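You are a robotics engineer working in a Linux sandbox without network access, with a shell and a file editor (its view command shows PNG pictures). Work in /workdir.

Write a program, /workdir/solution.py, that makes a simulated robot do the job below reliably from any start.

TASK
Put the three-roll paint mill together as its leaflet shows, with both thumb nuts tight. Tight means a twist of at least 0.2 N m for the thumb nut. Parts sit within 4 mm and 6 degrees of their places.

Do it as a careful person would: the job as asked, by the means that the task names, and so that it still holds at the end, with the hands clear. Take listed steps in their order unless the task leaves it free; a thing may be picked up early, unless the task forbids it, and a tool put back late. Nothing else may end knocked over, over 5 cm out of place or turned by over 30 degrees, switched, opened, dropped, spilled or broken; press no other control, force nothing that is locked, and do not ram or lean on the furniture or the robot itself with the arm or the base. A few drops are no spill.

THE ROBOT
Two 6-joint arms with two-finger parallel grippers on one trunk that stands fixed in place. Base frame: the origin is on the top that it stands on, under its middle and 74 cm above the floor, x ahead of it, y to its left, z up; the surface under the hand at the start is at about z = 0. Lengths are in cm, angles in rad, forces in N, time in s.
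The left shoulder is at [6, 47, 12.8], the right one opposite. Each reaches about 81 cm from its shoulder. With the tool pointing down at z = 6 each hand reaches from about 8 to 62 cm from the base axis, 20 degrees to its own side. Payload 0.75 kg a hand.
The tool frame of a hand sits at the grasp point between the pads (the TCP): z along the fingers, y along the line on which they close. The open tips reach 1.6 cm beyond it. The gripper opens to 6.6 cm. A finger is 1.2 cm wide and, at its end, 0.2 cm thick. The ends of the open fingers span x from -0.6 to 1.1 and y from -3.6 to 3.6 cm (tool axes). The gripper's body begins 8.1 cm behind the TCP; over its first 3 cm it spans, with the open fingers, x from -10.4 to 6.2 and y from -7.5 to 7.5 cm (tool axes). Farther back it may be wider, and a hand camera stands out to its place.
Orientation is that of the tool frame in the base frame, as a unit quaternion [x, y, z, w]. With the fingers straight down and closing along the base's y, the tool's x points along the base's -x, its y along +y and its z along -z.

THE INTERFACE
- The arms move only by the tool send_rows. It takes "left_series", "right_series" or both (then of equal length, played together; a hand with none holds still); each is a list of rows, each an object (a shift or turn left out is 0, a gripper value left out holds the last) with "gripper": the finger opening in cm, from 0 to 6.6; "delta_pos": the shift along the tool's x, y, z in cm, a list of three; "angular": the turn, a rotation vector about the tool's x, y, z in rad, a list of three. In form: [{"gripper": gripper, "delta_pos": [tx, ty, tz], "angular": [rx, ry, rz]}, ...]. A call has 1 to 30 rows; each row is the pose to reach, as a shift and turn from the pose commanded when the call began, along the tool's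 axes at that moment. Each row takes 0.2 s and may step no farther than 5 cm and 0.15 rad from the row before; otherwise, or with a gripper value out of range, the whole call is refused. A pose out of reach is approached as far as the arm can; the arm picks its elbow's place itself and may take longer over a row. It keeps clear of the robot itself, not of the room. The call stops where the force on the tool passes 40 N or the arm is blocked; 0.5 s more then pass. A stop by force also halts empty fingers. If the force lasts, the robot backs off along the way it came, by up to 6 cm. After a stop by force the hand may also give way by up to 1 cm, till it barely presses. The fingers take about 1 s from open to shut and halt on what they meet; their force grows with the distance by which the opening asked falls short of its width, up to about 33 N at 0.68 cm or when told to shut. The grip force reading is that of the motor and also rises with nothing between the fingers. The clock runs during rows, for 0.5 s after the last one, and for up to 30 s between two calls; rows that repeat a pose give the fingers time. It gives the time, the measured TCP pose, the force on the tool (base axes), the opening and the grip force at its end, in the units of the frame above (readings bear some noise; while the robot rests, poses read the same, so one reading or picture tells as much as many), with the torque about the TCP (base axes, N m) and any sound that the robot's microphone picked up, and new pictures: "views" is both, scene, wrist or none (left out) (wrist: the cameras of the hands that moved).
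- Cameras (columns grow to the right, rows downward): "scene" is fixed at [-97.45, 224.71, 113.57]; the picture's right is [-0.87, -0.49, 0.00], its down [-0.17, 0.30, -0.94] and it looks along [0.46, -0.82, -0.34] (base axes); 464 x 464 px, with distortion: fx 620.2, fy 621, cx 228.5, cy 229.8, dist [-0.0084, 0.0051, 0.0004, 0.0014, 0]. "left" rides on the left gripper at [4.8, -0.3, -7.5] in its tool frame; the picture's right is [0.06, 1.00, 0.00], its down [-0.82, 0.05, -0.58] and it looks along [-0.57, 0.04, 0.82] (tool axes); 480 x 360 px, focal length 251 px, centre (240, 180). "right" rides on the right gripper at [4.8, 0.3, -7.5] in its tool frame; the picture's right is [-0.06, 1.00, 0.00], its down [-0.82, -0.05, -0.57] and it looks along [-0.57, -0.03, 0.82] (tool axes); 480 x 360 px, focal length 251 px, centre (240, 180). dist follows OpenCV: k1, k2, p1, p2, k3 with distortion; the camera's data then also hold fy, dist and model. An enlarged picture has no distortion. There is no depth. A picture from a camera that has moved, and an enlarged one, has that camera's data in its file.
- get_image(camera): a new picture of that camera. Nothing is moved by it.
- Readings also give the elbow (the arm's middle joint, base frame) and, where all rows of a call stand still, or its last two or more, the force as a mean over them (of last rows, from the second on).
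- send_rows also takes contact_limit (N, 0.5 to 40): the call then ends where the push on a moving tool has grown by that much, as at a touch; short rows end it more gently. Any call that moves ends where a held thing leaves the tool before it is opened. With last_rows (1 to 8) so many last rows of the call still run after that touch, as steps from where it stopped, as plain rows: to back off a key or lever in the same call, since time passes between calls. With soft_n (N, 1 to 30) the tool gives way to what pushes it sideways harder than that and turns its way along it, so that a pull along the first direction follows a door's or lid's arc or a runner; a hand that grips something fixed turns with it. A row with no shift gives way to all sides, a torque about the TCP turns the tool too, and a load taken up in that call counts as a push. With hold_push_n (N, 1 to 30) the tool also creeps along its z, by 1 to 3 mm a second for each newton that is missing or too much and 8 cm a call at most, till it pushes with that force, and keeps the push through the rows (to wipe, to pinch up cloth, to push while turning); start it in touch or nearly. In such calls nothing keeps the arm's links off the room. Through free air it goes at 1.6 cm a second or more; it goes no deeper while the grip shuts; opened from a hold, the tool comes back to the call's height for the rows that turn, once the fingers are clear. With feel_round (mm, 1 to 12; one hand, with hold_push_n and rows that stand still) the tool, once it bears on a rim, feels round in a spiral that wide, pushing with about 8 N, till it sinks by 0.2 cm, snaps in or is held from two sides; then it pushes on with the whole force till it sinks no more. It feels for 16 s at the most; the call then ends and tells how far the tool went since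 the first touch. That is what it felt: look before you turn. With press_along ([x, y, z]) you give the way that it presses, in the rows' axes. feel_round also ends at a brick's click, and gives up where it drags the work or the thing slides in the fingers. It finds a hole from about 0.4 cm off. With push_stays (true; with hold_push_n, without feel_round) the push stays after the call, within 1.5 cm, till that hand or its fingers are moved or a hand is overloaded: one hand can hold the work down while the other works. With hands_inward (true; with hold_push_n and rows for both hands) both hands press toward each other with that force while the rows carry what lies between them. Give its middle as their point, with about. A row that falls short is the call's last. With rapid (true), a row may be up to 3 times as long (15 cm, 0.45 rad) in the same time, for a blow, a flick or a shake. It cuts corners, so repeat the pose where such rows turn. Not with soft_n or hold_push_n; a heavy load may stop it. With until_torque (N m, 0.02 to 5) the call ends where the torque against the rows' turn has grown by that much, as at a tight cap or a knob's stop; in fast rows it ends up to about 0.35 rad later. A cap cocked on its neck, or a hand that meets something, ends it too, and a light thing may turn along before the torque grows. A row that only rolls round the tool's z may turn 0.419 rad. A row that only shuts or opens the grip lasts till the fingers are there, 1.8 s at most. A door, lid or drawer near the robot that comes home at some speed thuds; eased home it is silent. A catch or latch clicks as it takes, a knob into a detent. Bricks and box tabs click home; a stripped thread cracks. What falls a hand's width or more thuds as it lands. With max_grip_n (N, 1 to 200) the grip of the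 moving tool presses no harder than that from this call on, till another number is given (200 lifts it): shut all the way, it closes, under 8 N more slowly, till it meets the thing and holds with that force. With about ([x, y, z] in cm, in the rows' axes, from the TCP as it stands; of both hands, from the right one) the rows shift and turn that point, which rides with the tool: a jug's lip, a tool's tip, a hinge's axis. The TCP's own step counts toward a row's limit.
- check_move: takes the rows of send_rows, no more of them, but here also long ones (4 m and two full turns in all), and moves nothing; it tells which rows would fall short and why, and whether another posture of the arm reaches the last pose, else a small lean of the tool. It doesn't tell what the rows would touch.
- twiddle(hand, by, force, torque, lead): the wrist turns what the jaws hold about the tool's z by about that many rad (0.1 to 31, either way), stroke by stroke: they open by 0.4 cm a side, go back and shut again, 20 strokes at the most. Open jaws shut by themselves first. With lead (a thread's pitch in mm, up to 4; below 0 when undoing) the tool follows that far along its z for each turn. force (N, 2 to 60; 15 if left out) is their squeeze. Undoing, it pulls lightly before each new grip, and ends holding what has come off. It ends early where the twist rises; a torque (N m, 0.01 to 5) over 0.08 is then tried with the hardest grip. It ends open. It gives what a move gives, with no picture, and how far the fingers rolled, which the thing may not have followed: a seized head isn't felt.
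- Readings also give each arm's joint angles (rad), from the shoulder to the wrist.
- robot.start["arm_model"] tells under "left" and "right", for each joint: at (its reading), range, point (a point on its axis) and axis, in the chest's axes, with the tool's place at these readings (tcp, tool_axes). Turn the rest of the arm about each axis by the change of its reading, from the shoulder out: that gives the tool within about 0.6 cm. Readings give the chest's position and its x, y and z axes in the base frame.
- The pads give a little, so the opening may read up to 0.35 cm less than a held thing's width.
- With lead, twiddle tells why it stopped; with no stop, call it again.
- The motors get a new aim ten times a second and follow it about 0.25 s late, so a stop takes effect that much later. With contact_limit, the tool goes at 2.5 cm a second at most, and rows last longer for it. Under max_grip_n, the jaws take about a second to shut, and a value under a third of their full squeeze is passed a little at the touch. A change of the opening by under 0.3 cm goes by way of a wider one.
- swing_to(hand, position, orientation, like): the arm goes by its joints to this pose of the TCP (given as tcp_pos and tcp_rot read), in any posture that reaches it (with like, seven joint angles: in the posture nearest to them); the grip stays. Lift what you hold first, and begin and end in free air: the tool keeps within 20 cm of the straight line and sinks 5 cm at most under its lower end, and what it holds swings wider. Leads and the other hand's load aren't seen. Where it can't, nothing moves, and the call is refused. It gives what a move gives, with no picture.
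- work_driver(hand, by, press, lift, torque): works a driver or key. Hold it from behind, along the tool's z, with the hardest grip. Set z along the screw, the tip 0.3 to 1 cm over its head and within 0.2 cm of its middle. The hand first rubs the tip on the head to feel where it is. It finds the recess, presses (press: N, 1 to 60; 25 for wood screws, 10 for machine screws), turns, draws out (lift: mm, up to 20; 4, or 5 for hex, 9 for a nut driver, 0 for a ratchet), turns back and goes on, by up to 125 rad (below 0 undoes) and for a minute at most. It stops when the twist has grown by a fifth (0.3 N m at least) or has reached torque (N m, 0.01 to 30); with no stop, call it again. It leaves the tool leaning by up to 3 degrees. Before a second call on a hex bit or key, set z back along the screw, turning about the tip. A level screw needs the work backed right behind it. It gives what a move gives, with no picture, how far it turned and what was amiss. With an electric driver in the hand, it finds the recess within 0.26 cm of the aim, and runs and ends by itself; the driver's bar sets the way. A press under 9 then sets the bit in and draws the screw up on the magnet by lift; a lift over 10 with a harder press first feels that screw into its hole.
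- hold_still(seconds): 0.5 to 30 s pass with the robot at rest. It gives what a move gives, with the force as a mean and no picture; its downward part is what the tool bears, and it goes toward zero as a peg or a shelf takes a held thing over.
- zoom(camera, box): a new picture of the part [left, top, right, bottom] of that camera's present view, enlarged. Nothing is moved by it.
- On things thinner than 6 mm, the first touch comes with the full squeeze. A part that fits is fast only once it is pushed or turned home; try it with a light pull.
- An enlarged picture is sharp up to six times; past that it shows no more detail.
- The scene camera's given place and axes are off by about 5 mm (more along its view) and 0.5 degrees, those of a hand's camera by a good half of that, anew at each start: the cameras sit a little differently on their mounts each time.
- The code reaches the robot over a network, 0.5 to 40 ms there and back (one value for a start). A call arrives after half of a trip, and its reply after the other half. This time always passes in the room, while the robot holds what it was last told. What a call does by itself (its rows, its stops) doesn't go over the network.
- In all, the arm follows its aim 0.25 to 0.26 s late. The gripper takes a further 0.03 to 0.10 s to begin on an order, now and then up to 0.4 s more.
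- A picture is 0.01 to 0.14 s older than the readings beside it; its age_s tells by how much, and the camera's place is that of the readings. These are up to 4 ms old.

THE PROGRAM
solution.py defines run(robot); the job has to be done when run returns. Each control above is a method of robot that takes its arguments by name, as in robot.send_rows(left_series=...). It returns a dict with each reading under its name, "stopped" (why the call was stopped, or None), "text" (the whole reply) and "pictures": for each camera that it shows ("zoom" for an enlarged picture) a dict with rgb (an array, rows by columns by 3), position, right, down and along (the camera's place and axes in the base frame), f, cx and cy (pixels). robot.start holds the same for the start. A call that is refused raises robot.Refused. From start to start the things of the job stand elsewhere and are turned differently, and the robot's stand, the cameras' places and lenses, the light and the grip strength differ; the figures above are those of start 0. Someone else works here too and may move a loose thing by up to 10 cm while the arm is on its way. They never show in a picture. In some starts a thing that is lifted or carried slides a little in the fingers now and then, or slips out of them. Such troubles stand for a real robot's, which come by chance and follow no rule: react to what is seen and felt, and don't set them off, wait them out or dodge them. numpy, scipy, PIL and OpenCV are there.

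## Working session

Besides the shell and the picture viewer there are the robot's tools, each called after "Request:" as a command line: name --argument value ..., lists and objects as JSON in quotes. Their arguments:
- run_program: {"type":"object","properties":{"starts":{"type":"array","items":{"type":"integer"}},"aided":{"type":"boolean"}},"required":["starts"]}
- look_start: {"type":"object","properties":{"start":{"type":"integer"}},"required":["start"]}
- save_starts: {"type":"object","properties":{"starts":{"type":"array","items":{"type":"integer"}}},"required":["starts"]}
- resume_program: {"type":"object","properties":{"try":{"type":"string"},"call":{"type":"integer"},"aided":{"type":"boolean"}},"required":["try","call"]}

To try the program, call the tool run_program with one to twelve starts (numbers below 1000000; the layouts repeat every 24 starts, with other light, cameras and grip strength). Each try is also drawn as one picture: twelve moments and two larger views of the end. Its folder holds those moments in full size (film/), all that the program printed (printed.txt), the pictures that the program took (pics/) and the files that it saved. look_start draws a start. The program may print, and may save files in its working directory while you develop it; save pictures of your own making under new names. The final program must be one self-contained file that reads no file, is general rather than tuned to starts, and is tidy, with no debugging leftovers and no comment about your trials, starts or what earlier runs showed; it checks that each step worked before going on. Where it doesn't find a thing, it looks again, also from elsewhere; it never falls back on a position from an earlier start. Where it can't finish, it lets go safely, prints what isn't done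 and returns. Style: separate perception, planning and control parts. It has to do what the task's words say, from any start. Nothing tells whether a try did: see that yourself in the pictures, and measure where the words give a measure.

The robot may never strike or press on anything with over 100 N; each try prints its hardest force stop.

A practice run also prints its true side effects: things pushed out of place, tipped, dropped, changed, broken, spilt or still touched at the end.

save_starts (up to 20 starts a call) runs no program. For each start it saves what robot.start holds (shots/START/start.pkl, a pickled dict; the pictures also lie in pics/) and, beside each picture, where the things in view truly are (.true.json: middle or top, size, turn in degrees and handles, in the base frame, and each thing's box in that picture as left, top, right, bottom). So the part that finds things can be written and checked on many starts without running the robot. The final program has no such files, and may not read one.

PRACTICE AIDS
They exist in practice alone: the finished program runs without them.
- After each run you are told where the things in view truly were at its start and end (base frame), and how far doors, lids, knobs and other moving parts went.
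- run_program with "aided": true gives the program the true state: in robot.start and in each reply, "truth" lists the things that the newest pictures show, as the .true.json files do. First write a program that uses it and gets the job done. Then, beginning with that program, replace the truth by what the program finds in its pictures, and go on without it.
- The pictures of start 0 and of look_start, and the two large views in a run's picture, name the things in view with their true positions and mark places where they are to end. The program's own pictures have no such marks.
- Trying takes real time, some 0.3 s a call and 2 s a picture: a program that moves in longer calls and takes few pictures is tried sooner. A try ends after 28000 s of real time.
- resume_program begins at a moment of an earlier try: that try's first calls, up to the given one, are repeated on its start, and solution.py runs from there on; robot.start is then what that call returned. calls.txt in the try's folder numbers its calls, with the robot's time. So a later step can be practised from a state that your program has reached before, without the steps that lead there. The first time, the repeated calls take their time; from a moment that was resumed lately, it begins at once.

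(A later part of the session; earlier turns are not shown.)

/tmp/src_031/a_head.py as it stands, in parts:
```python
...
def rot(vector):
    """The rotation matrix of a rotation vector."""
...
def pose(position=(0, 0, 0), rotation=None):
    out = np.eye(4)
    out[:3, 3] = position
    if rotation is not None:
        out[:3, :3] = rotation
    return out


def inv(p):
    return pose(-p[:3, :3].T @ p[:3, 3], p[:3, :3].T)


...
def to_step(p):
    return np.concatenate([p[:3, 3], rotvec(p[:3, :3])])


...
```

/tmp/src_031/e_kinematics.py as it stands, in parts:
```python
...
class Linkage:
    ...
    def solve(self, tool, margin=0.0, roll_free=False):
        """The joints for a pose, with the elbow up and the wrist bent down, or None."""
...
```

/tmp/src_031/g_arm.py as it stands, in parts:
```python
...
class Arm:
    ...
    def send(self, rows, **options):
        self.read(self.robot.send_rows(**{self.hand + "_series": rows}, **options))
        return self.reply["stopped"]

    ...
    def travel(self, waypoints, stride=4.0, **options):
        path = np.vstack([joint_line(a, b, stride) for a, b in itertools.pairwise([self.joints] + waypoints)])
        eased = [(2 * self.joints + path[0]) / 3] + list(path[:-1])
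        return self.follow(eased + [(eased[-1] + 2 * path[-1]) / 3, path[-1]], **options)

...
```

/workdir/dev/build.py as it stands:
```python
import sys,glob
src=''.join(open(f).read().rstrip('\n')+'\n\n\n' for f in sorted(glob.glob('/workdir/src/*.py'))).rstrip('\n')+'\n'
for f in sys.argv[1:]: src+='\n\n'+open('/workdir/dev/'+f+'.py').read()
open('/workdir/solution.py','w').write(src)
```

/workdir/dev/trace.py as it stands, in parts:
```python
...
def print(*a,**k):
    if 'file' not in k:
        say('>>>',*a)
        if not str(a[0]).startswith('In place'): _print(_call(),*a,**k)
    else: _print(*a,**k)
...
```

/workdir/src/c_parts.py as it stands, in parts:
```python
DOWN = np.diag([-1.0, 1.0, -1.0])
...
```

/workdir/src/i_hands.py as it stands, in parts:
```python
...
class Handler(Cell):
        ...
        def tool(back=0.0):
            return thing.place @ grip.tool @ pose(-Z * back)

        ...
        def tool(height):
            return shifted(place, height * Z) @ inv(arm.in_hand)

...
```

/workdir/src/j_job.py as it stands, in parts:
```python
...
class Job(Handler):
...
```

```bash
cd /workdir; cat > dev/x_play.py <<'E'
def run(robot):
    c=Job(robot); out=[]
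    for arm in c.arms: arm.travel([arm.parking])
    for arm,side in ((c.right,1),(c.left,-1)):
        for r,z in ((24,20),(36,17),(46,17),(52,15),(55,15)) if side>0 else ((30,20),(52,17)):
            q=arm.linkage.solve(pose(arm.linkage.shoulder*[1,1,0]+rot(Z*side*0.75)[:,0]*r+Z*z,DOWN))
            if q is None: print('no',r); continue
            arm.travel([q]); L=arm.linkage; cmd=q.copy(); R=[]
            for k,s in enumerate((1,-1,1,-1,1,0)):
                new=q+s*0.03*np.array([1,1,1,1,1,1])*np.array([1,1,-1,1,1,1])
                o=inv(L.tool(cmd)); rows=[to_step(o@L.tool(x)) for x in np.linspace(cmd,new,7)[1:]]; rows+=rows[-1:]
                arm.send([{"delta_pos":x[:3].tolist(),"angular":x[3:].tolist()} for x in rows]); cmd=new; R.append(arm.reading.copy())
            R=np.array(R[:5]); play=30-np.abs(np.diff(R,axis=0))*500
            print(arm.hand,r,q[1:3].round(2),play.mean(0).round(1),play.std(0).round(1))
        arm.travel([arm.parking])
E
python3 dev/build.py rec x_play
```

```text
(no output)
```

Request:
run_program --starts '[16,2]' --aided true

```text
start 16: the program ran to its end; ended at 122 s after 56 calls; force stops 0; side effects: none; picture: runs/035_start16/film.png
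truly, at the start (base frame, cm): two-gear roll middle [34.9, 17.5, 3.4], turned -90.0 degrees; brass-gear roll middle [17.8, 15.3, 2.3], turned -165.0 degrees; black-gear roll middle [42.1, 17.8, 3.4], turned -90.0 degrees; bearing comb middle [52.0, 3.0, 1.9], turned 11.0 degrees; bearing comb middle [17.9, -14.1, 1.9], turned -81.0 degrees; steel hopper middle [39.0, -22.1, 2.0], turned -116.0 degrees; steel apron chute middle [60.8, -40.1, 0.9], turned -163.0 degrees; roll mill crank middle [33.4, -34.0, 5.1], turned 90.0 degrees; thumb nut middle [52.4, -14.8, 0.8], turned 98.0 degrees; thumb nut middle [34.1, -37.8, 0.8], turned -48.0 degrees; piston middle [32.4, 32.5, 4.1], turned -90.0 degrees; palm knob middle [23.9, 34.0, 1.2], turned 90.0 degrees; leaflet middle [65.4, -1.4, 13.3], turned -90.0 degrees; steel barrel middle [33.4, 40.5, 3.1], turned -90.0 degrees; brass screw cap middle [24.4, 41.0, 0.8], turned 90.0 degrees
truly, at the end (base frame, cm): two-gear roll middle [34.9, 17.5, 3.4], turned -90.0 degrees; brass-gear roll middle [17.8, 15.3, 2.3], turned -165.0 degrees; black-gear roll middle [42.1, 17.8, 3.4], turned -90.0 degrees; bearing comb middle [52.0, 3.0, 1.9], turned 11.0 degrees; bearing comb middle [17.9, -14.1, 1.9], turned -81.0 degrees; steel hopper middle [39.0, -22.1, 2.0], turned -116.0 degrees; steel apron chute middle [60.8, -40.1, 0.9], turned -163.0 degrees; roll mill crank middle [33.4, -34.0, 5.1], turned 90.0 degrees; thumb nut middle [52.4, -14.8, 0.8], turned 98.0 degrees; thumb nut middle [34.1, -37.8, 0.8], turned -48.0 degrees; steel barrel middle [33.4, 40.5, 3.1], turned -90.0 degrees; brass screw cap middle [24.4, 41.0, 0.8], turned 90.0 degrees; piston middle [32.4, 32.5, 4.1], turned -90.0 degrees; palm knob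 middle [23.9, 34.0, 1.2], turned 90.0 degrees; leaflet middle [59.7, 53.0, 13.3], turned -90.0 degrees
right 24 [-0.39  2.06] [5.9 8.4 9.8 2.9 2.7 8.1] [2.3 1.8 0.9 1.5 0.9 2.2]
right 36 [0.02 1.74] [ 4.7 11.8  8.5  3.4  3.2  7.1] [1.3 0.8 0.5 1.1 1.5 1.3]
right 46 [0.36 1.28] [ 2.5 13.3  7.2  4.   1.6  4.9] [1.3 0.8 2.1 1.1 2.  1.1]
right 52 [0.61 0.93] [ 4.2 12.9  7.9  4.5  2.1  4. ] [0.8 1.6 3.8 0.6 2.3 1.4]
right 55 [0.79 0.61] [ 3.7 10.9  0.1  5.5 -1.7  5.6] [0.4 2.5 3.8 0.6 1.4 0.5]
left 30 [-0.19  1.87] [4.  8.5 9.9 4.  1.9 2.7] [0.7 1.7 0.9 0.  1.1 1.9]
left 52 [0.61 0.85] [ 2.  16.6 12.5  4.5  4.1  2.6] [0.7 1.4 2.1 0.9 2.3 1.9]

start 2: the program ran to its end; ended at 118 s after 55 calls; force stops 0; side effects: none; picture: runs/035_start2/film.png
truly, at the start (base frame, cm): two-gear roll middle [18.5, 6.6, 2.3], turned 95.0 degrees; brass-gear roll middle [50.7, 13.1, 2.3], turned 169.0 degrees; black-gear roll middle [17.1, -8.4, 2.5], turned 7.0 degrees; bearing comb middle [20.2, -57.0, 1.9], turned -118.0 degrees; bearing comb middle [40.2, -49.8, 1.9], turned -146.0 degrees; steel hopper middle [47.8, -26.7, 2.0], turned 64.0 degrees; steel apron chute middle [9.8, -21.8, 0.9], turned -92.0 degrees; roll mill crank middle [33.4, -44.0, 5.1], turned 90.0 degrees; thumb nut middle [22.2, -34.3, 0.8], turned 135.0 degrees; thumb nut middle [39.6, -36.8, 0.8], turned -167.0 degrees; leaflet middle [59.8, 43.0, 13.3], turned -90.0 degrees; tube socket middle [40.9, 62.0, 2.1], turned -90.0 degrees; steel barrel middle [33.4, 30.5, 3.1], turned -90.0 degrees; yoke middle [33.4, 62.8, 1.6], turned -90.0 degrees; brass screw cap middle [24.4, 31.0, 0.8], turned 90.0 degrees; piston middle [32.4, 22.5, 4.1], turned -90.0 degrees
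truly, at the end (base frame, cm): two-gear roll middle [18.5, 6.6, 2.3], turned 95.0 degrees; brass-gear roll middle [50.7, 13.1, 2.3], turned 169.0 degrees; black-gear roll middle [17.1, -8.4, 2.5], turned 7.0 degrees; bearing comb middle [20.2, -57.0, 1.9], turned -118.0 degrees; bearing comb middle [40.2, -49.8, 1.9], turned -146.0 degrees; steel hopper middle [47.8, -26.7, 2.0], turned 64.0 degrees; steel apron chute middle [9.8, -21.8, 0.9], turned -92.0 degrees; roll mill crank middle [33.4, -44.0, 5.1], turned 90.0 degrees; thumb nut middle [22.2, -34.3, 0.8], turned 135.0 degrees; thumb nut middle [39.6, -36.8, 0.8], turned -167.0 degrees; brass nozzle middle [23.9, 59.2, 2.9], turned -90.0 degrees; steel barrel middle [33.4, 30.5, 3.1], turned -90.0 degrees; yoke middle [33.4, 62.8, 1.6], turned -90.0 degrees; tube socket middle [40.9, 62.0, 2.1], turned -90.0 degrees; leaflet middle [59.8, 43.0, 13.3], turned -90.0 degrees; brass screw cap middle [24.4, 31.0, 0.8], turned 90.0 degrees
right 24 [-0.39  2.05] [-0.1  5.8  8.6  3.1  4.   2.5] [0.6 0.6 2.5 1.4 1.6 0.8]
right 36 [0.02 1.74] [ 3.4 10.1  8.3  3.   1.1  3.5] [0.6 1.7 1.3 1.2 1.6 1.1]
right 46 [0.36 1.28] [ 4.5 12.6  9.1  2.5  3.9  7. ] [0.9 0.9 2.1 0.6 1.6 1.1]
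right 52 [0.61 0.93] [ 2.7 12.4  5.5  4.  -0.9  1.7] [0.4 1.5 2.7 0.7 1.7 0.2]
right 55 [0.79 0.61] [ 2.  14.5  8.1  4.9  2.1  6.6] [1.1 1.5 2.9 1.  1.6 1.7]
left 30 [-0.19  1.87] [6.2 8.7 7.5 2.3 3.  6.6] [1.  0.8 0.5 0.8 1.  1.3]
left 52 [0.61 0.85] [ 3.9 11.6  4.2  5.2  1.   4. ] [1.  0.6 1.3 0.4 0.9 1.2]
```

```bash
cd /workdir; ls; wc -l src/* dev/*
```

```text
dev
pics
runs
shots
solution.py
src
start0
trace.txt
   126 src/a_head.py
   155 src/b_solids.py
   112 src/c_models.py
   133 src/c_parts.py
   240 src/d_vision.py
   272 src/da_search.py
   106 src/e_kinematics.py
   174 src/f_planning.py
   206 src/fa_grasps.py
   123 src/g_arm.py
   153 src/h_eyes.py
   293 src/i_hands.py
    95 src/j_job.py
    42 dev/ba0.py
    55 dev/base.py
     4 dev/build.py
    47 dev/cal2.py
    49 dev/cal_finger.py
    16 dev/cal_frame.py
    25 dev/cal_kin0.py
    36 dev/cal_kin1.py
    38 dev/cal_parts.py
     4 dev/ck.sh
     1 dev/ckname.py
    26 dev/e1.py
     9 dev/e2.py
     3 dev/f.py
    43 dev/frameP.pkl
    27 dev/fric.py
   469 dev/kin0.pkl
    12 dev/mont.py
    60 dev/off.py
    33 dev/plan_all.py
    34 dev/rec.py
     3 dev/res.py
    65 dev/shapes0.py
    19 dev/stitch.py
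    10 dev/surv.py
    62 dev/tools.py
    82 dev/trace.py
     4 dev/v.py
    17 dev/why.py
    13 dev/x1.py
    67 dev/x2.py
    11 dev/x3.py
    22 dev/x_end.py
    24 dev/x_guard.py
    15 dev/x_play.py
  3635 total
```

```bash
cd /workdir; cat src/g_arm*
```

```text
# ======================================================================================
# Control: one arm
# ======================================================================================


class Arm:
    """Moves one arm along paths of true joint angles.

    Friction makes each joint trail its command by up to PLAY, on the side it last moved to; that
    slack is tracked and added to the commands."""

    PLAY = np.array([6, 11, 5, 2, 2, 4]) * 1e-3
    ROW_SHIFT, ROW_TURN = 4.5, 0.14

    def __init__(self, robot, hand, calibration):
        self.robot, self.hand, self.calibration, self.linkage = robot, hand, calibration, calibration.linkages[hand]
        self.other, self.slack, self.gains = None, np.zeros(6), white_balance([robot.start["pictures"][hand]])
        self.held, self.in_hand, self.width = None, None, 0.0
        self.parking = self.linkage.solve(pose(self.linkage.shoulder + (28, 0, 19), DOWN))
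        self.read(robot.start)

    def read(self, reply):
        self.reading = self.linkage.signs * np.delete(reply[self.hand + "_joint angles"], 2)
        self.opening, self.reply = reply[self.hand + "_grip_width"], reply
        self.twist = reply[self.hand + "_wrist_torque"][2]

    @property
    def joints(self):
        return self.reading + self.calibration.offsets(self.hand)

    @property
    def tool(self):
        return self.linkage.tool(self.joints)

    def load_points(self):
        return apply(self.in_hand, self.held.kind.points) if self.held else None

    def load_scene(self):
        return [(self.held.kind.shape, self.tool @ self.in_hand)] if self.held else []

    def send(self, rows, **options):
        self.read(self.robot.send_rows(**{self.hand + "_series": rows}, **options))
        return self.reply["stopped"]

    def follow(self, path, opening=None, pressing=False, **options):
        """Play a path of joint vectors.  Where the tool may press on something, the lag that it
        leaves is kept in mind, so that the next move takes it back.  Returns why it stopped."""
        slack, last, aims = self.slack.clip(-self.PLAY, self.PLAY), self.joints, []
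        for joints in path:
            moving = np.abs(joints - last) > 8e-4
            slack, last = np.where(moving, np.sign(joints - last) * self.PLAY, slack), np.where(moving, joints, last)
            aims.append(joints - self.calibration.offsets(self.hand) + slack)
        command, steps = self.reading + self.slack, []
        for a, b in itertools.pairwise([command] + aims):
            shift, turn = gap(self.linkage.tool(a), self.linkage.tool(b))
            steps += list(np.linspace(a, b, 2 + int(max(shift / self.ROW_SHIFT, turn / self.ROW_TURN) * 1.05))[1:])
        steps, stopped = steps + steps[-1:], None
        while steps and not stopped:
            origin = inv(self.linkage.tool(command))
            rows = [to_step(origin @ self.linkage.tool(joints)) for joints in steps[:20]]
            stopped = self.send([{"delta_pos": row[:3].tolist(), "angular": row[3:].tolist(),
                                  **({} if opening is None else {"gripper": opening})} for row in rows], **options)
            command, steps = steps[:20][-1], steps[20:]
        self.slack = np.zeros(6) if stopped else command - self.reading
        if not pressing:
            self.slack = self.slack.clip(-self.PLAY, self.PLAY)
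        return stopped

    def trace(self, poses, **options):
        """Go through some poses, one in each row."""
        path = [self.linkage.solve(tool) for tool in poses]
        if any(joints is None for joints in path):
            raise Trouble("a move leads out of the %s arm's reach" % self.hand)
        return self.follow(path, **options)

    def line(self, target, stride=1.5, **options):
        """Go straight to a pose."""
        start = self.tool
        shift, turn = gap(start, target)
        shares = np.linspace(0, 1, 2 + int(max(shift, 20 * turn) / stride))[1:]
        return self.trace([between(start, target, share) for share in shares], **options)

    def settle(self, target, tolerance, tries=4, **options):
        """Go straight to a pose in free air, and correct what is left."""
        for _ in range(tries):
            stopped = self.line(target, **options)
            shift, turn = gap(self.tool, target)
            if stopped or (shift < tolerance and turn < 0.1 * tolerance):
                break
        return stopped

    def travel(self, waypoints, stride=4.0, **options):
        path = np.vstack([joint_line(a, b, stride) for a, b in itertools.pairwise([self.joints] + waypoints)])
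        eased = [(2 * self.joints + path[0]) / 3] + list(path[:-1])
        return self.follow(eased + [(eased[-1] + 2 * path[-1]) / 3, path[-1]], **options)

    def grip(self, opening, **options):
        return self.send([{"gripper": opening}] * 3, **options)

    def look(self, points=None, sight=None, masked=True):
        """A picture, and an enlarged one of the part of it where some points should be."""
        fingers = (finger_shape(round(self.opening, 1)), inv(self.calibration.mount(self.hand))) if masked else None
        if sight is None:
            view = View(self.robot.get_image(camera=self.hand)["pictures"][self.hand], self.gains, fingers)
            sight = Sight(self.hand, self.reading, self.calibration, view)
        if points is not None:
            whole = sight.views[0]
            size = np.array(whole.clear.shape[::-1])
            pixels = whole.project(apply(inv(sight.camera()), points)).clip(0, size)
            extent = size * np.clip((np.ptp(pixels, axis=0) + 16) / size, 0.2, 0.6).max()
            corner = ((pixels.min(0) + pixels.max(0) - extent) / 2).clip(0, size - extent).astype(int)
            steps = int(extent[0] / 4) * np.array([4, 3])
            picture = self.robot.zoom(camera=self.hand, box=[*corner.tolist(), *(corner + steps).tolist()])
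            sight.views.append(View(picture["pictures"]["zoom"], self.gains, fingers))
        return sight

    def balance(self, sights):
        """Set the camera's white balance from some sights, and return them with it applied."""
        views = [sight.views[0] for sight in sights]
        if len(views) > 2:
            self.gains = white_balance([view.picture for view in views])
        return [Sight(self.hand, sight.reading, self.calibration, View(view.picture, self.gains, view.fingers))
                for sight, view in zip(sights, views)]
```

```bash
cd /workdir; cat src/i_hands*
```

```text
# ======================================================================================
# Control: taking parts and putting them in place
# ======================================================================================

NUDGES = [(0, 0), (0, 0.22), (0, -0.22), (0.22, 0), (-0.22, 0), (0, 0.42), (0, -0.42), (0.2, 0.2), (-0.2, -0.2)]

SLIDE, FAR_SLIDE = spread((0.25, 0.05, 0.25), (1, 4, 1)), spread((0.7, 0.1, 0.7), (5, 6, 5))
PUSH = 0.55
SWING, TIGHT, WRIST_FRICTION = 2.62, 0.22, 0.07


def rubbing(inner, outer, turns=3):
    """Points of a flat spiral from one radius to another."""
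    angles = np.arange(12 * turns) * np.pi / 6
    return np.linspace(inner, outer, len(angles))[:, None] * np.column_stack([np.cos(angles), np.sin(angles)])


class Handler(Cell):
    """Takes, carries and puts one part at a time, and checks each of these steps."""

    def joints_at(self, arm, *tools):
        """The joints for the first of these poses that is in reach and has room."""
        room = self.room(arm)
        for tool in tools:
            joints = arm.linkage.solve(tool, 0.03)
            if joints is not None and room(joints) > -0.3:
                return joints
        raise Trouble("the %s hand has no room there" % arm.hand)

    def measure(self, arm, thing, doubt):
        """Fit a part near its place in a close look.  Returns the fit, with its pose on the bench."""
        shape, place = thing.kind.shape, self.world.place_of(thing)
        sight = arm.look(apply(place, shape.corners))
        camera, _, camera_doubt = self.calibration.expect(sight.camera)
        guess, others = inv(camera) @ place, sight.placed(self.world.scene([thing]))
        doubt = turned_about_centre(doubt, shape, place) + carry(camera_doubt, inv(guess))
        fit = seek_shape(shape, guess, doubt, sight.views, others)
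        fit.agreement = sight.agreement(shape, fit.place, others)[0]
        fit.place = camera @ fit.place
        return fit

    def follow_part(self, arm, thing, doubt):
        """Correct a loose part's place from the hand that is on its way to it."""
        fit = self.measure(arm, thing, doubt)
        if fit.score < (0.3 if fit.agreement > -0.1 else 0.5):
            raise Trouble("the %s does not show where it was" % thing.kind.name)
        thing.place = fit.place

    def check_hold(self, arm):
        """Make sure that the part is still between the fingers."""
        if not max(0.1, arm.width - 0.55) < arm.opening < arm.width + 0.35:
            thing = arm.held
            thing.place = arm.tool @ arm.in_hand
            raise Trouble("the fingers read %.1f cm, which is not the %s" % (arm.opening, thing.kind.name))

    def fit_held(self, arm, doubt):
        """See how the part lies in the hand.  doubt is given at the fingertips, in the tool's axes.
        Returns the sight, and whether the part was made out in it."""
        self.check_hold(arm)
        sight, mount, shape = arm.look(), self.calibration.mount(arm.hand), arm.held.kind.shape
        tips, others = pose((FINGER_MIDDLE, 0, 1)), sight.placed(self.world.scene())

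        def fit_at(pivot, doubt):
            in_hand = tips @ pose(rotation=rot(Y * pivot * DEG)) @ inv(tips) @ arm.in_hand
            return seek_shape(shape, inv(mount) @ in_hand, carry(doubt, inv(in_hand) @ tips), sight.views, others)

        fit = fit_at(0, doubt)
        if fit.score < 0.45:
            slid = max((fit_at(pivot, FAR_SLIDE) for pivot in range(-48, 49, 12)), key=lambda fit: fit.score)
            fit = slid if slid.score > max(0.45, fit.score + 0.15) and slid.count > 0.6 * fit.count else fit
        if fit.score > 0.3:
            arm.in_hand = mount @ fit.place
        return sight, fit.score > 0.3

    def review(self, arm, doubt):
        """See anew where the held part and the frame are."""
        sight, seen = self.fit_held(arm, doubt)
        if not seen:
            raise Trouble("the %s does not show in the hand as it was taken" % arm.held.kind.name)
        self.fit_frame(arm, sight, 0.3)

    def take(self, thing, take):
        arm, grip = take.arm, take.grip
        self.park(arm.other)

        def tool(back=0.0):
            return thing.place @ grip.tool @ pose(-Z * back)

        self.world.tries.append((arm, tool()))
        self.go(arm, self.joints_at(arm, tool(HOVER), tool(RETREAT)))
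        self.follow_part(arm, thing, PATTERNS[thing.kind].doubt)
        arm.settle(tool(RETREAT), 0.2)
        self.follow_part(arm, thing, PATTERNS[thing.kind].doubt / 4)
        arm.settle(tool(RETREAT), 0.2, opening=take.opening)
        for back in (1.8, 0):
            stopped = arm.settle(tool(back), 0.15, 3, stride=0.6)
            if stopped or gap(arm.tool, tool(back))[0] > 0.5:
                raise Trouble("the fingers met something on their way to the %s" % thing.kind.name)
        arm.grip(0)
        arm.held, arm.width, thing.held = thing, grip.width, True
        arm.in_hand = shifted(inv(grip.tool), (inv(arm.tool) @ tool())[:3, 3] * (1, 0, 1))
        self.check_hold(arm)
        start = arm.tool
        for shift in take.way_out:
            arm.line(shifted(start, shift), stride=0.8)
        self.calibration.loosen(arm.hand, 0.3 * DEG)
        self.fit_held(arm, spread((0.2, 0.07, 0.2), (1.5, 4, 1.5)))

    def let_go(self, arm):
        """Open the fingers a little, draw them back, and open them fully."""
        thing = arm.held
        thing.place, thing.held, arm.held = arm.tool @ arm.in_hand, False, None
        arm.grip(min(FULL_OPENING, arm.width + RELEASE))
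        self.calibration.loosen(arm.hand, 0.3 * DEG)
        self.withdraw(arm)

    def withdraw(self, arm):
        """Back an empty hand out along its fingers, till it has room to open."""
        room, wide = self.room(arm), Room(self.world, arm, FULL_OPENING, beside=arm.other.joints)
        for _ in range(6):
            back = arm.tool @ pose(-2 * Z)
            joints = arm.linkage.solve(back, 0.02)
            if wide.of_hand(arm.tool) > 2.0 or joints is None or room(joints) < min(-0.3, room(arm.joints) - 0.3):
                break
            arm.line(back)
        if wide.of_hand(arm.tool) < 0.3:
            self.park(arm)
        arm.grip(FULL_OPENING)

    def set_down(self, arm, place):
        """Put the held part on the bench."""
        def tool(height):
            return shifted(place, height * Z) @ inv(arm.in_hand)

        self.go(arm, self.joints_at(arm, tool(5), tool(3)))
        self.fit_held(arm, SLIDE)
        arm.settle(tool(2), 0.3)
        self.feel_in(arm, place, Z, -3, lambda height: 0, 0.9)
        self.let_go(arm)

    def slide(self, arm, place):
        """Slide the held part along its support."""
        arm.line(shifted(place, SKIM * Z) @ inv(arm.in_hand), stride=0.6)
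        arm.line(place @ inv(arm.in_hand))
        self.let_go(arm)

    def bring(self, arm, seat):
        """Carry the held part to the start of its way in, and see where the frame is on the way."""
        kind = arm.held.kind

        def tool(shift):
            return self.calibration.frame() @ shifted(seat, shift) @ inv(arm.in_hand)

        lookouts = kind.detour[:1] or [kind.way_in + height * Z for height in (8, 6, 4, 2, 1)]
        self.go(arm, self.joints_at(arm, *map(tool, lookouts)))
        self.review(arm, SLIDE)
        for shift in kind.detour[1:]:
            arm.line(tool(shift))
        arm.settle(tool(kind.way_in), 0.2)
        self.review(arm, SLIDE)

    def feel_in(self, arm, aim, way, short, rubs, push=PUSH):
        """Push the held part lightly along -way till it is `short` of its aim.  Where it is held up,
        rub it round in widening circles, as often as `rubs` allows for the height that is left."""
        across = np.array([X, np.cross(way, X)]) if abs(way[2]) > 0.5 else np.array([Z, np.cross(way, Z)])

        def offset():
            shift = (arm.tool @ arm.in_hand - aim)[:3, 3]
            return shift @ way, across @ shift

        height, spot, bias, stalls = offset()[0], np.zeros(2), np.zeros(2), 0
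        while height > short + 0.1 and stalls <= rubs(height):
            sink = max(height - push - 0.08 * stalls, short - (0.2 if short else push))
            rub = rubbing(0.15 * stalls, 0.15 * stalls + 0.25) if stalls else []
            path = [shifted(aim, (spot + bias + shift) @ across + sink * way) @ inv(arm.in_hand) for shift in (*rub, 0)]
            arm.trace([between(arm.tool, path[0], 0.5)] + path, pressing=True)
            before, (height, aside) = height, offset()
            if np.linalg.norm(aside) > 1.1:
                return
            if stalls and before - height > 0.3 * push:
                self.fit_held(arm, SLIDE / 4)
                (height, spot), bias, stalls = offset(), np.zeros(2), 0
            else:
                stalls += before - height < 0.2 * push or stalls > 0
                bias = (bias + 0.6 * (spot - aside)).clip(-0.35 - 0.15 * stalls, 0.35 + 0.15 * stalls)

    def misfit(self, kind, place, seat):
        """How far a part is from a seat: along its way in, across it, and by what angle."""
        local = inv(self.calibration.frame()) @ place
        shift, way = apply(local, kind.shape.centre) - apply(seat, kind.shape.centre), unit(kind.way_in)
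        turn = rotvec((inv(seat) @ local)[:3, :3])
        return shift @ way, np.linalg.norm(np.cross(shift, way)), np.linalg.norm(turn * kind.matters)

    def push_home(self, arm, seat, short):
        """Push the held part to its seat, or so far in that it will fall the rest of the way."""
        kind = arm.held.kind

        def rubs(height):
            return 0 if height < 0.3 else 1 if height < kind.fall + 0.4 else 3

        for _ in range(3):
            frame = self.calibration.frame()
            way, aim = frame[:3, :3] @ kind.way_in, frame @ seat
            arm.settle(shifted(aim, way) @ inv(arm.in_hand), 0.12)
            for _ in range(2):
                self.feel_in(arm, aim, unit(way), short, rubs)
                self.fit_held(arm, SLIDE / 4)
                left, across, angle = self.misfit(kind, arm.tool @ arm.in_hand, seat)
                if angle < 4 * DEG:
                    break
                arm.line(shifted(aim, (left + 0.3) * unit(way)) @ inv(arm.in_hand))
            if left < kind.fall + 0.4 and across < 0.6 and angle < 6 * DEG:
                return
            arm.line(shifted(arm.tool, way - left * unit(way)), stride=0.8)
            arm.settle(shifted(aim, way) @ inv(arm.in_hand), 0.2)
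            self.review(arm, SLIDE)
        raise Trouble("the %s does not go into its place" % kind.name)

    def check_seated(self, arm, thing):
        """Look at a part that was let go in its seat; if it is not there, it counts as loose again."""
        seat = thing.seat
        for spin in (0, 1.3, -1.3):
            if self.visit(arm, apply(self.calibration.frame(), seat[:3, 3]), 20, spin):
                self.fit_frame(arm, arm.look(), 0.3)
                fit = self.measure(arm, thing, spread(0.3, 3))
                left, across, angle = self.misfit(thing.kind, fit.place, seat)
                if fit.score > 0.3:
                    if abs(left) < 0.35 and across < 0.4 and angle < 5 * DEG:
                        return
                    thing.place = fit.place
        thing.seat = None
        raise Trouble("the %s does not sit in its place" % thing.kind.name)

    def seat(self, arm, transfer):
        thing = arm.held
        self.world.tries.append((arm, self.calibration.frame() @ transfer.seat @ transfer.take.grip.tool))
        self.bring(arm, transfer.seat)
        if thing.kind is NUT:
            self.screw_on(arm, transfer.seat)
        else:
            self.push_home(arm, transfer.seat, transfer.short)
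        thing.seat = transfer.seat
        self.let_go(arm)
        self.check_seated(arm, thing)

    def stroke(self, arm, hold, height, roll, **options):
        """Turn the hand about a point of it, which stays at a height over the stud, to a wrist angle."""
        path, angles = [], np.linspace(arm.joints[5], roll, 2 + int(abs(roll - arm.joints[5]) / 0.12))
        for angle in angles[1:] if len(angles) > 2 else angles:
            path.append(plan_twist(arm.linkage, shifted(self.stud, height * Z), hold, angle))
        return arm.follow(path, **options)

    def screw_on(self, arm, seat):
        """Start the held nut on its stud, run it down stroke by stroke, and tighten it."""
        frame = self.calibration.frame()
        for nudge in NUDGES:
            self.stud = shifted(frame @ pose(seat[:3, 3]), frame[:3, :3] @ (*nudge, 0))
            hold = inv(arm.in_hand)
            self.stroke(arm, hold, 2.2, -SWING)
            self.review(arm, SLIDE / 4)
            frame, hold = self.calibration.frame(), inv(arm.in_hand)
            self.stud = shifted(frame @ pose(seat[:3, 3]), frame[:3, :3] @ (*nudge, 0))
            arm.settle(arm.linkage.tool(plan_twist(arm.linkage, shifted(self.stud, 1.4 * Z), hold, -SWING)), 0.1)
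            self.stroke(arm, hold, 0.8, -SWING, pressing=True)
            self.stroke(arm, hold, 0.2, -SWING, pressing=True)
            self.stroke(arm, hold, 0.4, SWING, pressing=True)
            low = arm.tool[2, 3]
            arm.line(shifted(arm.tool, 0.9 * Z), pressing=True)
            self.check_hold(arm)
            if arm.tool[2, 3] - low < 0.35:
                break
        else:
            raise Trouble("the thumb nut does not take on its stud")
        arm.line(shifted(arm.tool, (low - arm.tool[2, 3]) * Z))
        self.stud, hold = frame @ pose(seat[:3, 3]), pose(rotation=DOWN) @ pose((-FINGER_MIDDLE, 0, -FINGERTIP))
        for _ in range(12):
            arm.grip(3.8)
            self.stroke(arm, hold, 0.7, -SWING)
            arm.grip(0)
            self.check_hold(arm)
            stopped = self.stroke(arm, hold, 0.65, SWING - 0.4, until_torque=0.3)
            if (stopped or arm.twist > 0.22) and self.tightness(arm) > TIGHT:
                return
        raise Trouble("the thumb nut does not get tight")

    def tightness(self, arm):
        """The twist that the nut bears when the hand turns on by a little, less the wrist's friction."""
        twists = []
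        for _ in range(3):
            arm.send([{"angular": [0, 0, 0.05]}] * 3)
            twists.append(arm.twist)
        arm.send([{"angular": [0, 0, -0.05]}] * 3)
        return sorted(twists)[1] - WRIST_FRICTION
```

```bash
cd /workdir; cat src/j_job*; cat src/h_eyes*
```

```text
# ======================================================================================
# Control: the leaflet's steps
# ======================================================================================


class Job(Handler):
    ATTEMPTS = 6

    def prepare(self):
        sights = self.calibrate(self.right) + self.calibrate(self.left)
        self.survey(sights + self.scan())

    def pick_part(self, kind, seat):
        """The loose part of a kind that lies handiest; if none is known, the bench is searched again."""
        for spin in (1.2, -1.2, 0):
            if self.world.loose(kind):
                goal = (self.calibration.frame() @ seat)[:3, 3]
                return min(self.world.loose(kind), key=lambda thing: np.linalg.norm(thing.centre - goal))
            self.survey(self.scan(spin))
        raise Trouble("no %s is to be seen" % kind.name)

    def relay(self, thing, seat):
        """Carry a loose part to a better place on the bench, or else slide it to where it can be lifted."""
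        carried = plan_relay(self.world, self.arms, thing, seat)
        transfer = carried or plan_slide(self.world, self.arms, thing)
        if transfer is None:
            raise Trouble("no hand can get at the %s" % thing.kind.name)
        self.take(thing, transfer.take)
        (self.set_down if carried else self.slide)(transfer.take.arm, transfer.place)

    def clear_frame(self):
        for thing in self.world.loose():
            for _ in range(3):
                if on_frame(self.world, thing):
                    self.locate(self.nearest_arm(thing.centre), thing)
                    self.relay(thing, thing.kind.seats[0])

    def mount(self, kind, seat):
        """Bring a part of a kind to a seat."""
        thing = self.pick_part(kind, seat)
        for _ in range(3):
            self.locate(self.nearest_arm(thing.centre), thing)
            transfer = plan_transfer(self.world, self.arms, thing, seat)
            if transfer:
                self.take(thing, transfer.take)
                self.seat(transfer.take.arm, transfer)
                return
            self.relay(thing, seat)
        raise Trouble("no hand can bring the %s to its place" % kind.name)

    def recover(self):
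        """After a trouble: put down what is held, and free the hands."""
        for arm in self.arms:
            thing = arm.held
            if thing:
                try:
                    self.check_hold(arm)
                except Trouble:
                    self.let_go(arm)
                    continue
                grip = Grip(inv(arm.in_hand), arm.width)
                arm.line(shifted(arm.tool, 3 * Z))
                transfer = plan_set_down(self.world, self.arms, thing, thing.kind.seats[0], [Take(arm, grip, 0, [], 0)])
                if transfer is None:
                    raise Trouble("there is no place to put the %s down" % thing.kind.name)
                self.set_down(arm, transfer.place)
            else:
                self.withdraw(arm)

    def persist(self, step, *arguments):
        for attempt in range(1, self.ATTEMPTS + 1):
            try:
                return step(*arguments)
            except Trouble as trouble:
                print("Trouble:", trouble)
                self.recover()
                if attempt == self.ATTEMPTS:
                    raise

    def assemble(self):
        self.prepare()
        self.finish()

    def finish(self):
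        self.persist(self.clear_frame)
        for kind in LEAFLET_ORDER:
            for seat in kind.seats[sum(thing.kind is kind and thing.seat is not None for thing in self.world.things):]:
                self.persist(self.mount, kind, seat)
                print("In place:", kind.name)
        for arm in self.arms:
            self.park(arm)


def run(robot):
    Job(robot).assemble()
# ======================================================================================
# Control: looking
# ======================================================================================

BENCH = ((0, 72), (-66, 42))


class Cell:
    """Both arms and what is known of the bench: moves that keep off things, and looks."""

    def __init__(self, robot):
        self.calibration = Calibration(robot.start, ("left", "right"))
        self.world = World(self.calibration)
        self.left, self.right = self.arms = [Arm(robot, hand, self.calibration) for hand in ("left", "right")]
        self.left.other, self.right.other = self.right, self.left

    def room(self, arm, without=()):
        return Room(self.world, arm, load=arm.load_points(), without=without, beside=arm.other.joints)

    def go(self, arm, joints):
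        route = plan_route(self.room(arm), arm.joints, joints)
        if route is None:
            raise Trouble("there is no free way for the %s arm" % arm.hand)
        stopped = arm.travel(route, 3.0 if arm.held else 4.5)
        if stopped:
            raise Trouble("the %s arm was stopped on its way: %s" % (arm.hand, stopped))

    def park(self, arm):
        if np.abs(arm.parking - arm.joints).max() > 0.15:
            self.go(arm, arm.parking)

    def visit(self, arm, point, distance, spin=0.0, lean=0.0):
        """Bring an arm's camera to look at a point.  Returns whether it can."""
        self.park(arm.other)
        joints = plan_viewpoint(self.room(arm), self.calibration.mount(arm.hand), np.array(point), distance, spin, lean)
        if joints is not None:
            self.go(arm, joints)
        return joints is not None

    def nearest_arm(self, point):
        return min(self.arms, key=lambda arm: np.linalg.norm(arm.linkage.shoulder - point))

    def fit_fingers(self, arm):
        """Learn where the camera sits on its hand from the fingertips in its picture."""
        fingers = finger_shape(round(arm.opening, 1))
        sight = arm.look(apply(arm.tool, fingers.corners[fingers.corners[:, 2] > 0]), masked=False)

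        def sighting(state):
            return inv(self.calibration.mount(arm.hand, state))

        guess, _, doubt = self.calibration.expect(sighting)
        fit = fit_shape(fingers, guess, doubt, sight.views, reaches=(14, 8, 4))
        if fit.score > 0.4:
            self.calibration.learn(sighting, fit)

    def fit_frame(self, arm, sight, least=0.45, seen_at=None):
        """Learn the arm's errors from a sight of the frame.  Returns whether the frame was seen."""
        def sighting(state):
            return inv(sight.camera(state)) @ self.calibration.frame(state)

        self.calibration.loosen(arm.hand, Calibration.DRIFT)
        guess, _, doubt = self.calibration.expect(sighting)
        others = sight.placed(self.world.scene([FRAME]) + arm.load_scene())
        if seen_at is None:
            fit = seek_shape(FRAME, guess, doubt, sight.views, others)
        else:
            fit = fit_shape(FRAME, guess, doubt, sight.views, others, inv(sight.camera()) @ seen_at)
        if fit.score > least and fit.count > 55:
            self.calibration.learn(sighting, fit)
            return True
        return False

    def find_frame(self, arm):
        """Look for the frame, first in the middle of the bench."""
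        for y, x, spin in itertools.product((-5, -20, 10), (32, 20), (0, 1.2)):
            point = apply(self.calibration.frame(), (0, 0, 0)) if self.world.frame_found else (x, y, 0)
            if self.visit(arm, point, 36, spin):
                sight = arm.look()
                finding = FRAME_PATTERN.search([sight], ((10, 56), (-35, 25)), self.world.robot)
                if finding:
                    if not self.world.frame_found:
                        self.calibration.place_frame(finding.place)
                    if self.fit_frame(arm, sight, seen_at=finding.place):
                        self.world.frame_found = True
                        return
        raise Trouble("the %s camera does not find the frame" % arm.hand)

    def calibrate(self, arm):
        """Look at the frame from several postures.  Returns the sights."""
        self.fit_fingers(arm)
        self.find_frame(arm)
        sights = []
        for spin, lean in ((0, 0), (1.6, 0.3), (-1.6, 0.3), (0.4, 0.55), (-0.8, -0.3), (2.4, 0), (0, 0.3)):
            if len(sights) < 5 and self.visit(arm, apply(self.calibration.frame(), (0, 0, 5)), 27, spin, lean):
                sight = arm.look()
                if self.fit_frame(arm, sight):
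                    sights.append(sight)
        if len(sights) < 3:
            raise Trouble("the %s camera does not make out the frame" % arm.hand)
        return sights

    def scan(self, spin=0.0):
        """Sights of the whole bench."""
        sights = []
        for row, y in enumerate((29, 10, -9, -28, -45)):
            for x in (-18, 2, 22)[::1 - 2 * (row % 2)]:
                point = apply(self.calibration.frame(), (x, y, 0))
                arm = self.nearest_arm(point)
                if self.visit(arm, point, 38, spin):
                    sights.append(arm.look())
        return sights

    def note_find(self, thing, finding):
        thing.place = self.world.grounded(thing.kind, finding.place)
        if thing.kind is CRANK:
            self.world.post = finding.place

    def survey(self, sights):
        """Find the leaflet, the loose parts and the clutter anew, in sights of the whole bench."""
        world = self.world
        sights = [sight for arm in self.arms for sight in arm.balance([s for s in sights if s.hand == arm.hand])]
        world.things = [thing for thing in world.things if thing not in world.loose()]
        board = BOARD_PATTERN.search(sights, ((40, 85), BENCH[1]), world.scene([LEAFLET]), count=1)
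        world.leaflet = board.place if board else world.leaflet
        for kind, pattern in PATTERNS.items():
            for _ in range(len(kind.seats) - sum(thing.kind is kind for thing in world.things)):
                finding = pattern.search(sights, BENCH, world.scene([POST] * (kind is CRANK)))
                if finding:
                    world.things.append(Thing(kind, finding.place))
                    self.note_find(world.things[-1], finding)
        world.clutter = Clutter(sights, BENCH, world.scene())

    def refind(self, thing, sights, reach):
        """Look for a loose part round the place where it was.  Returns whether it was found."""
        scene = self.world.scene([thing] + [POST] * (thing.kind is CRANK))
        finding = PATTERNS[thing.kind].search(sights, around(thing.centre, reach), scene, [thing.place], 3)
        if finding:
            self.note_find(thing, finding)
        return bool(finding)

    def locate(self, arm, thing):
        """Take a nearer look at a loose part and its neighbours, and look round if it has been moved."""
        sights = []
        for distance, spin in ((24, 0), (24, 1.3), (36, -1.3), (36, 0.6)):
            if self.visit(arm, thing.centre, distance, spin):
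                sights.append(arm.look(apply(thing.place, thing.kind.shape.corners)))
            if len(sights) > 1 and self.refind(thing, sights[-2:], 16):
                for other in self.world.loose():
                    if other is not thing and np.linalg.norm(other.centre - thing.centre) < 16:
                        self.refind(other, sights[-2:], 14)
                return
        self.world.things.remove(thing)
        raise Trouble("the %s is not where it was" % thing.kind.name)
```

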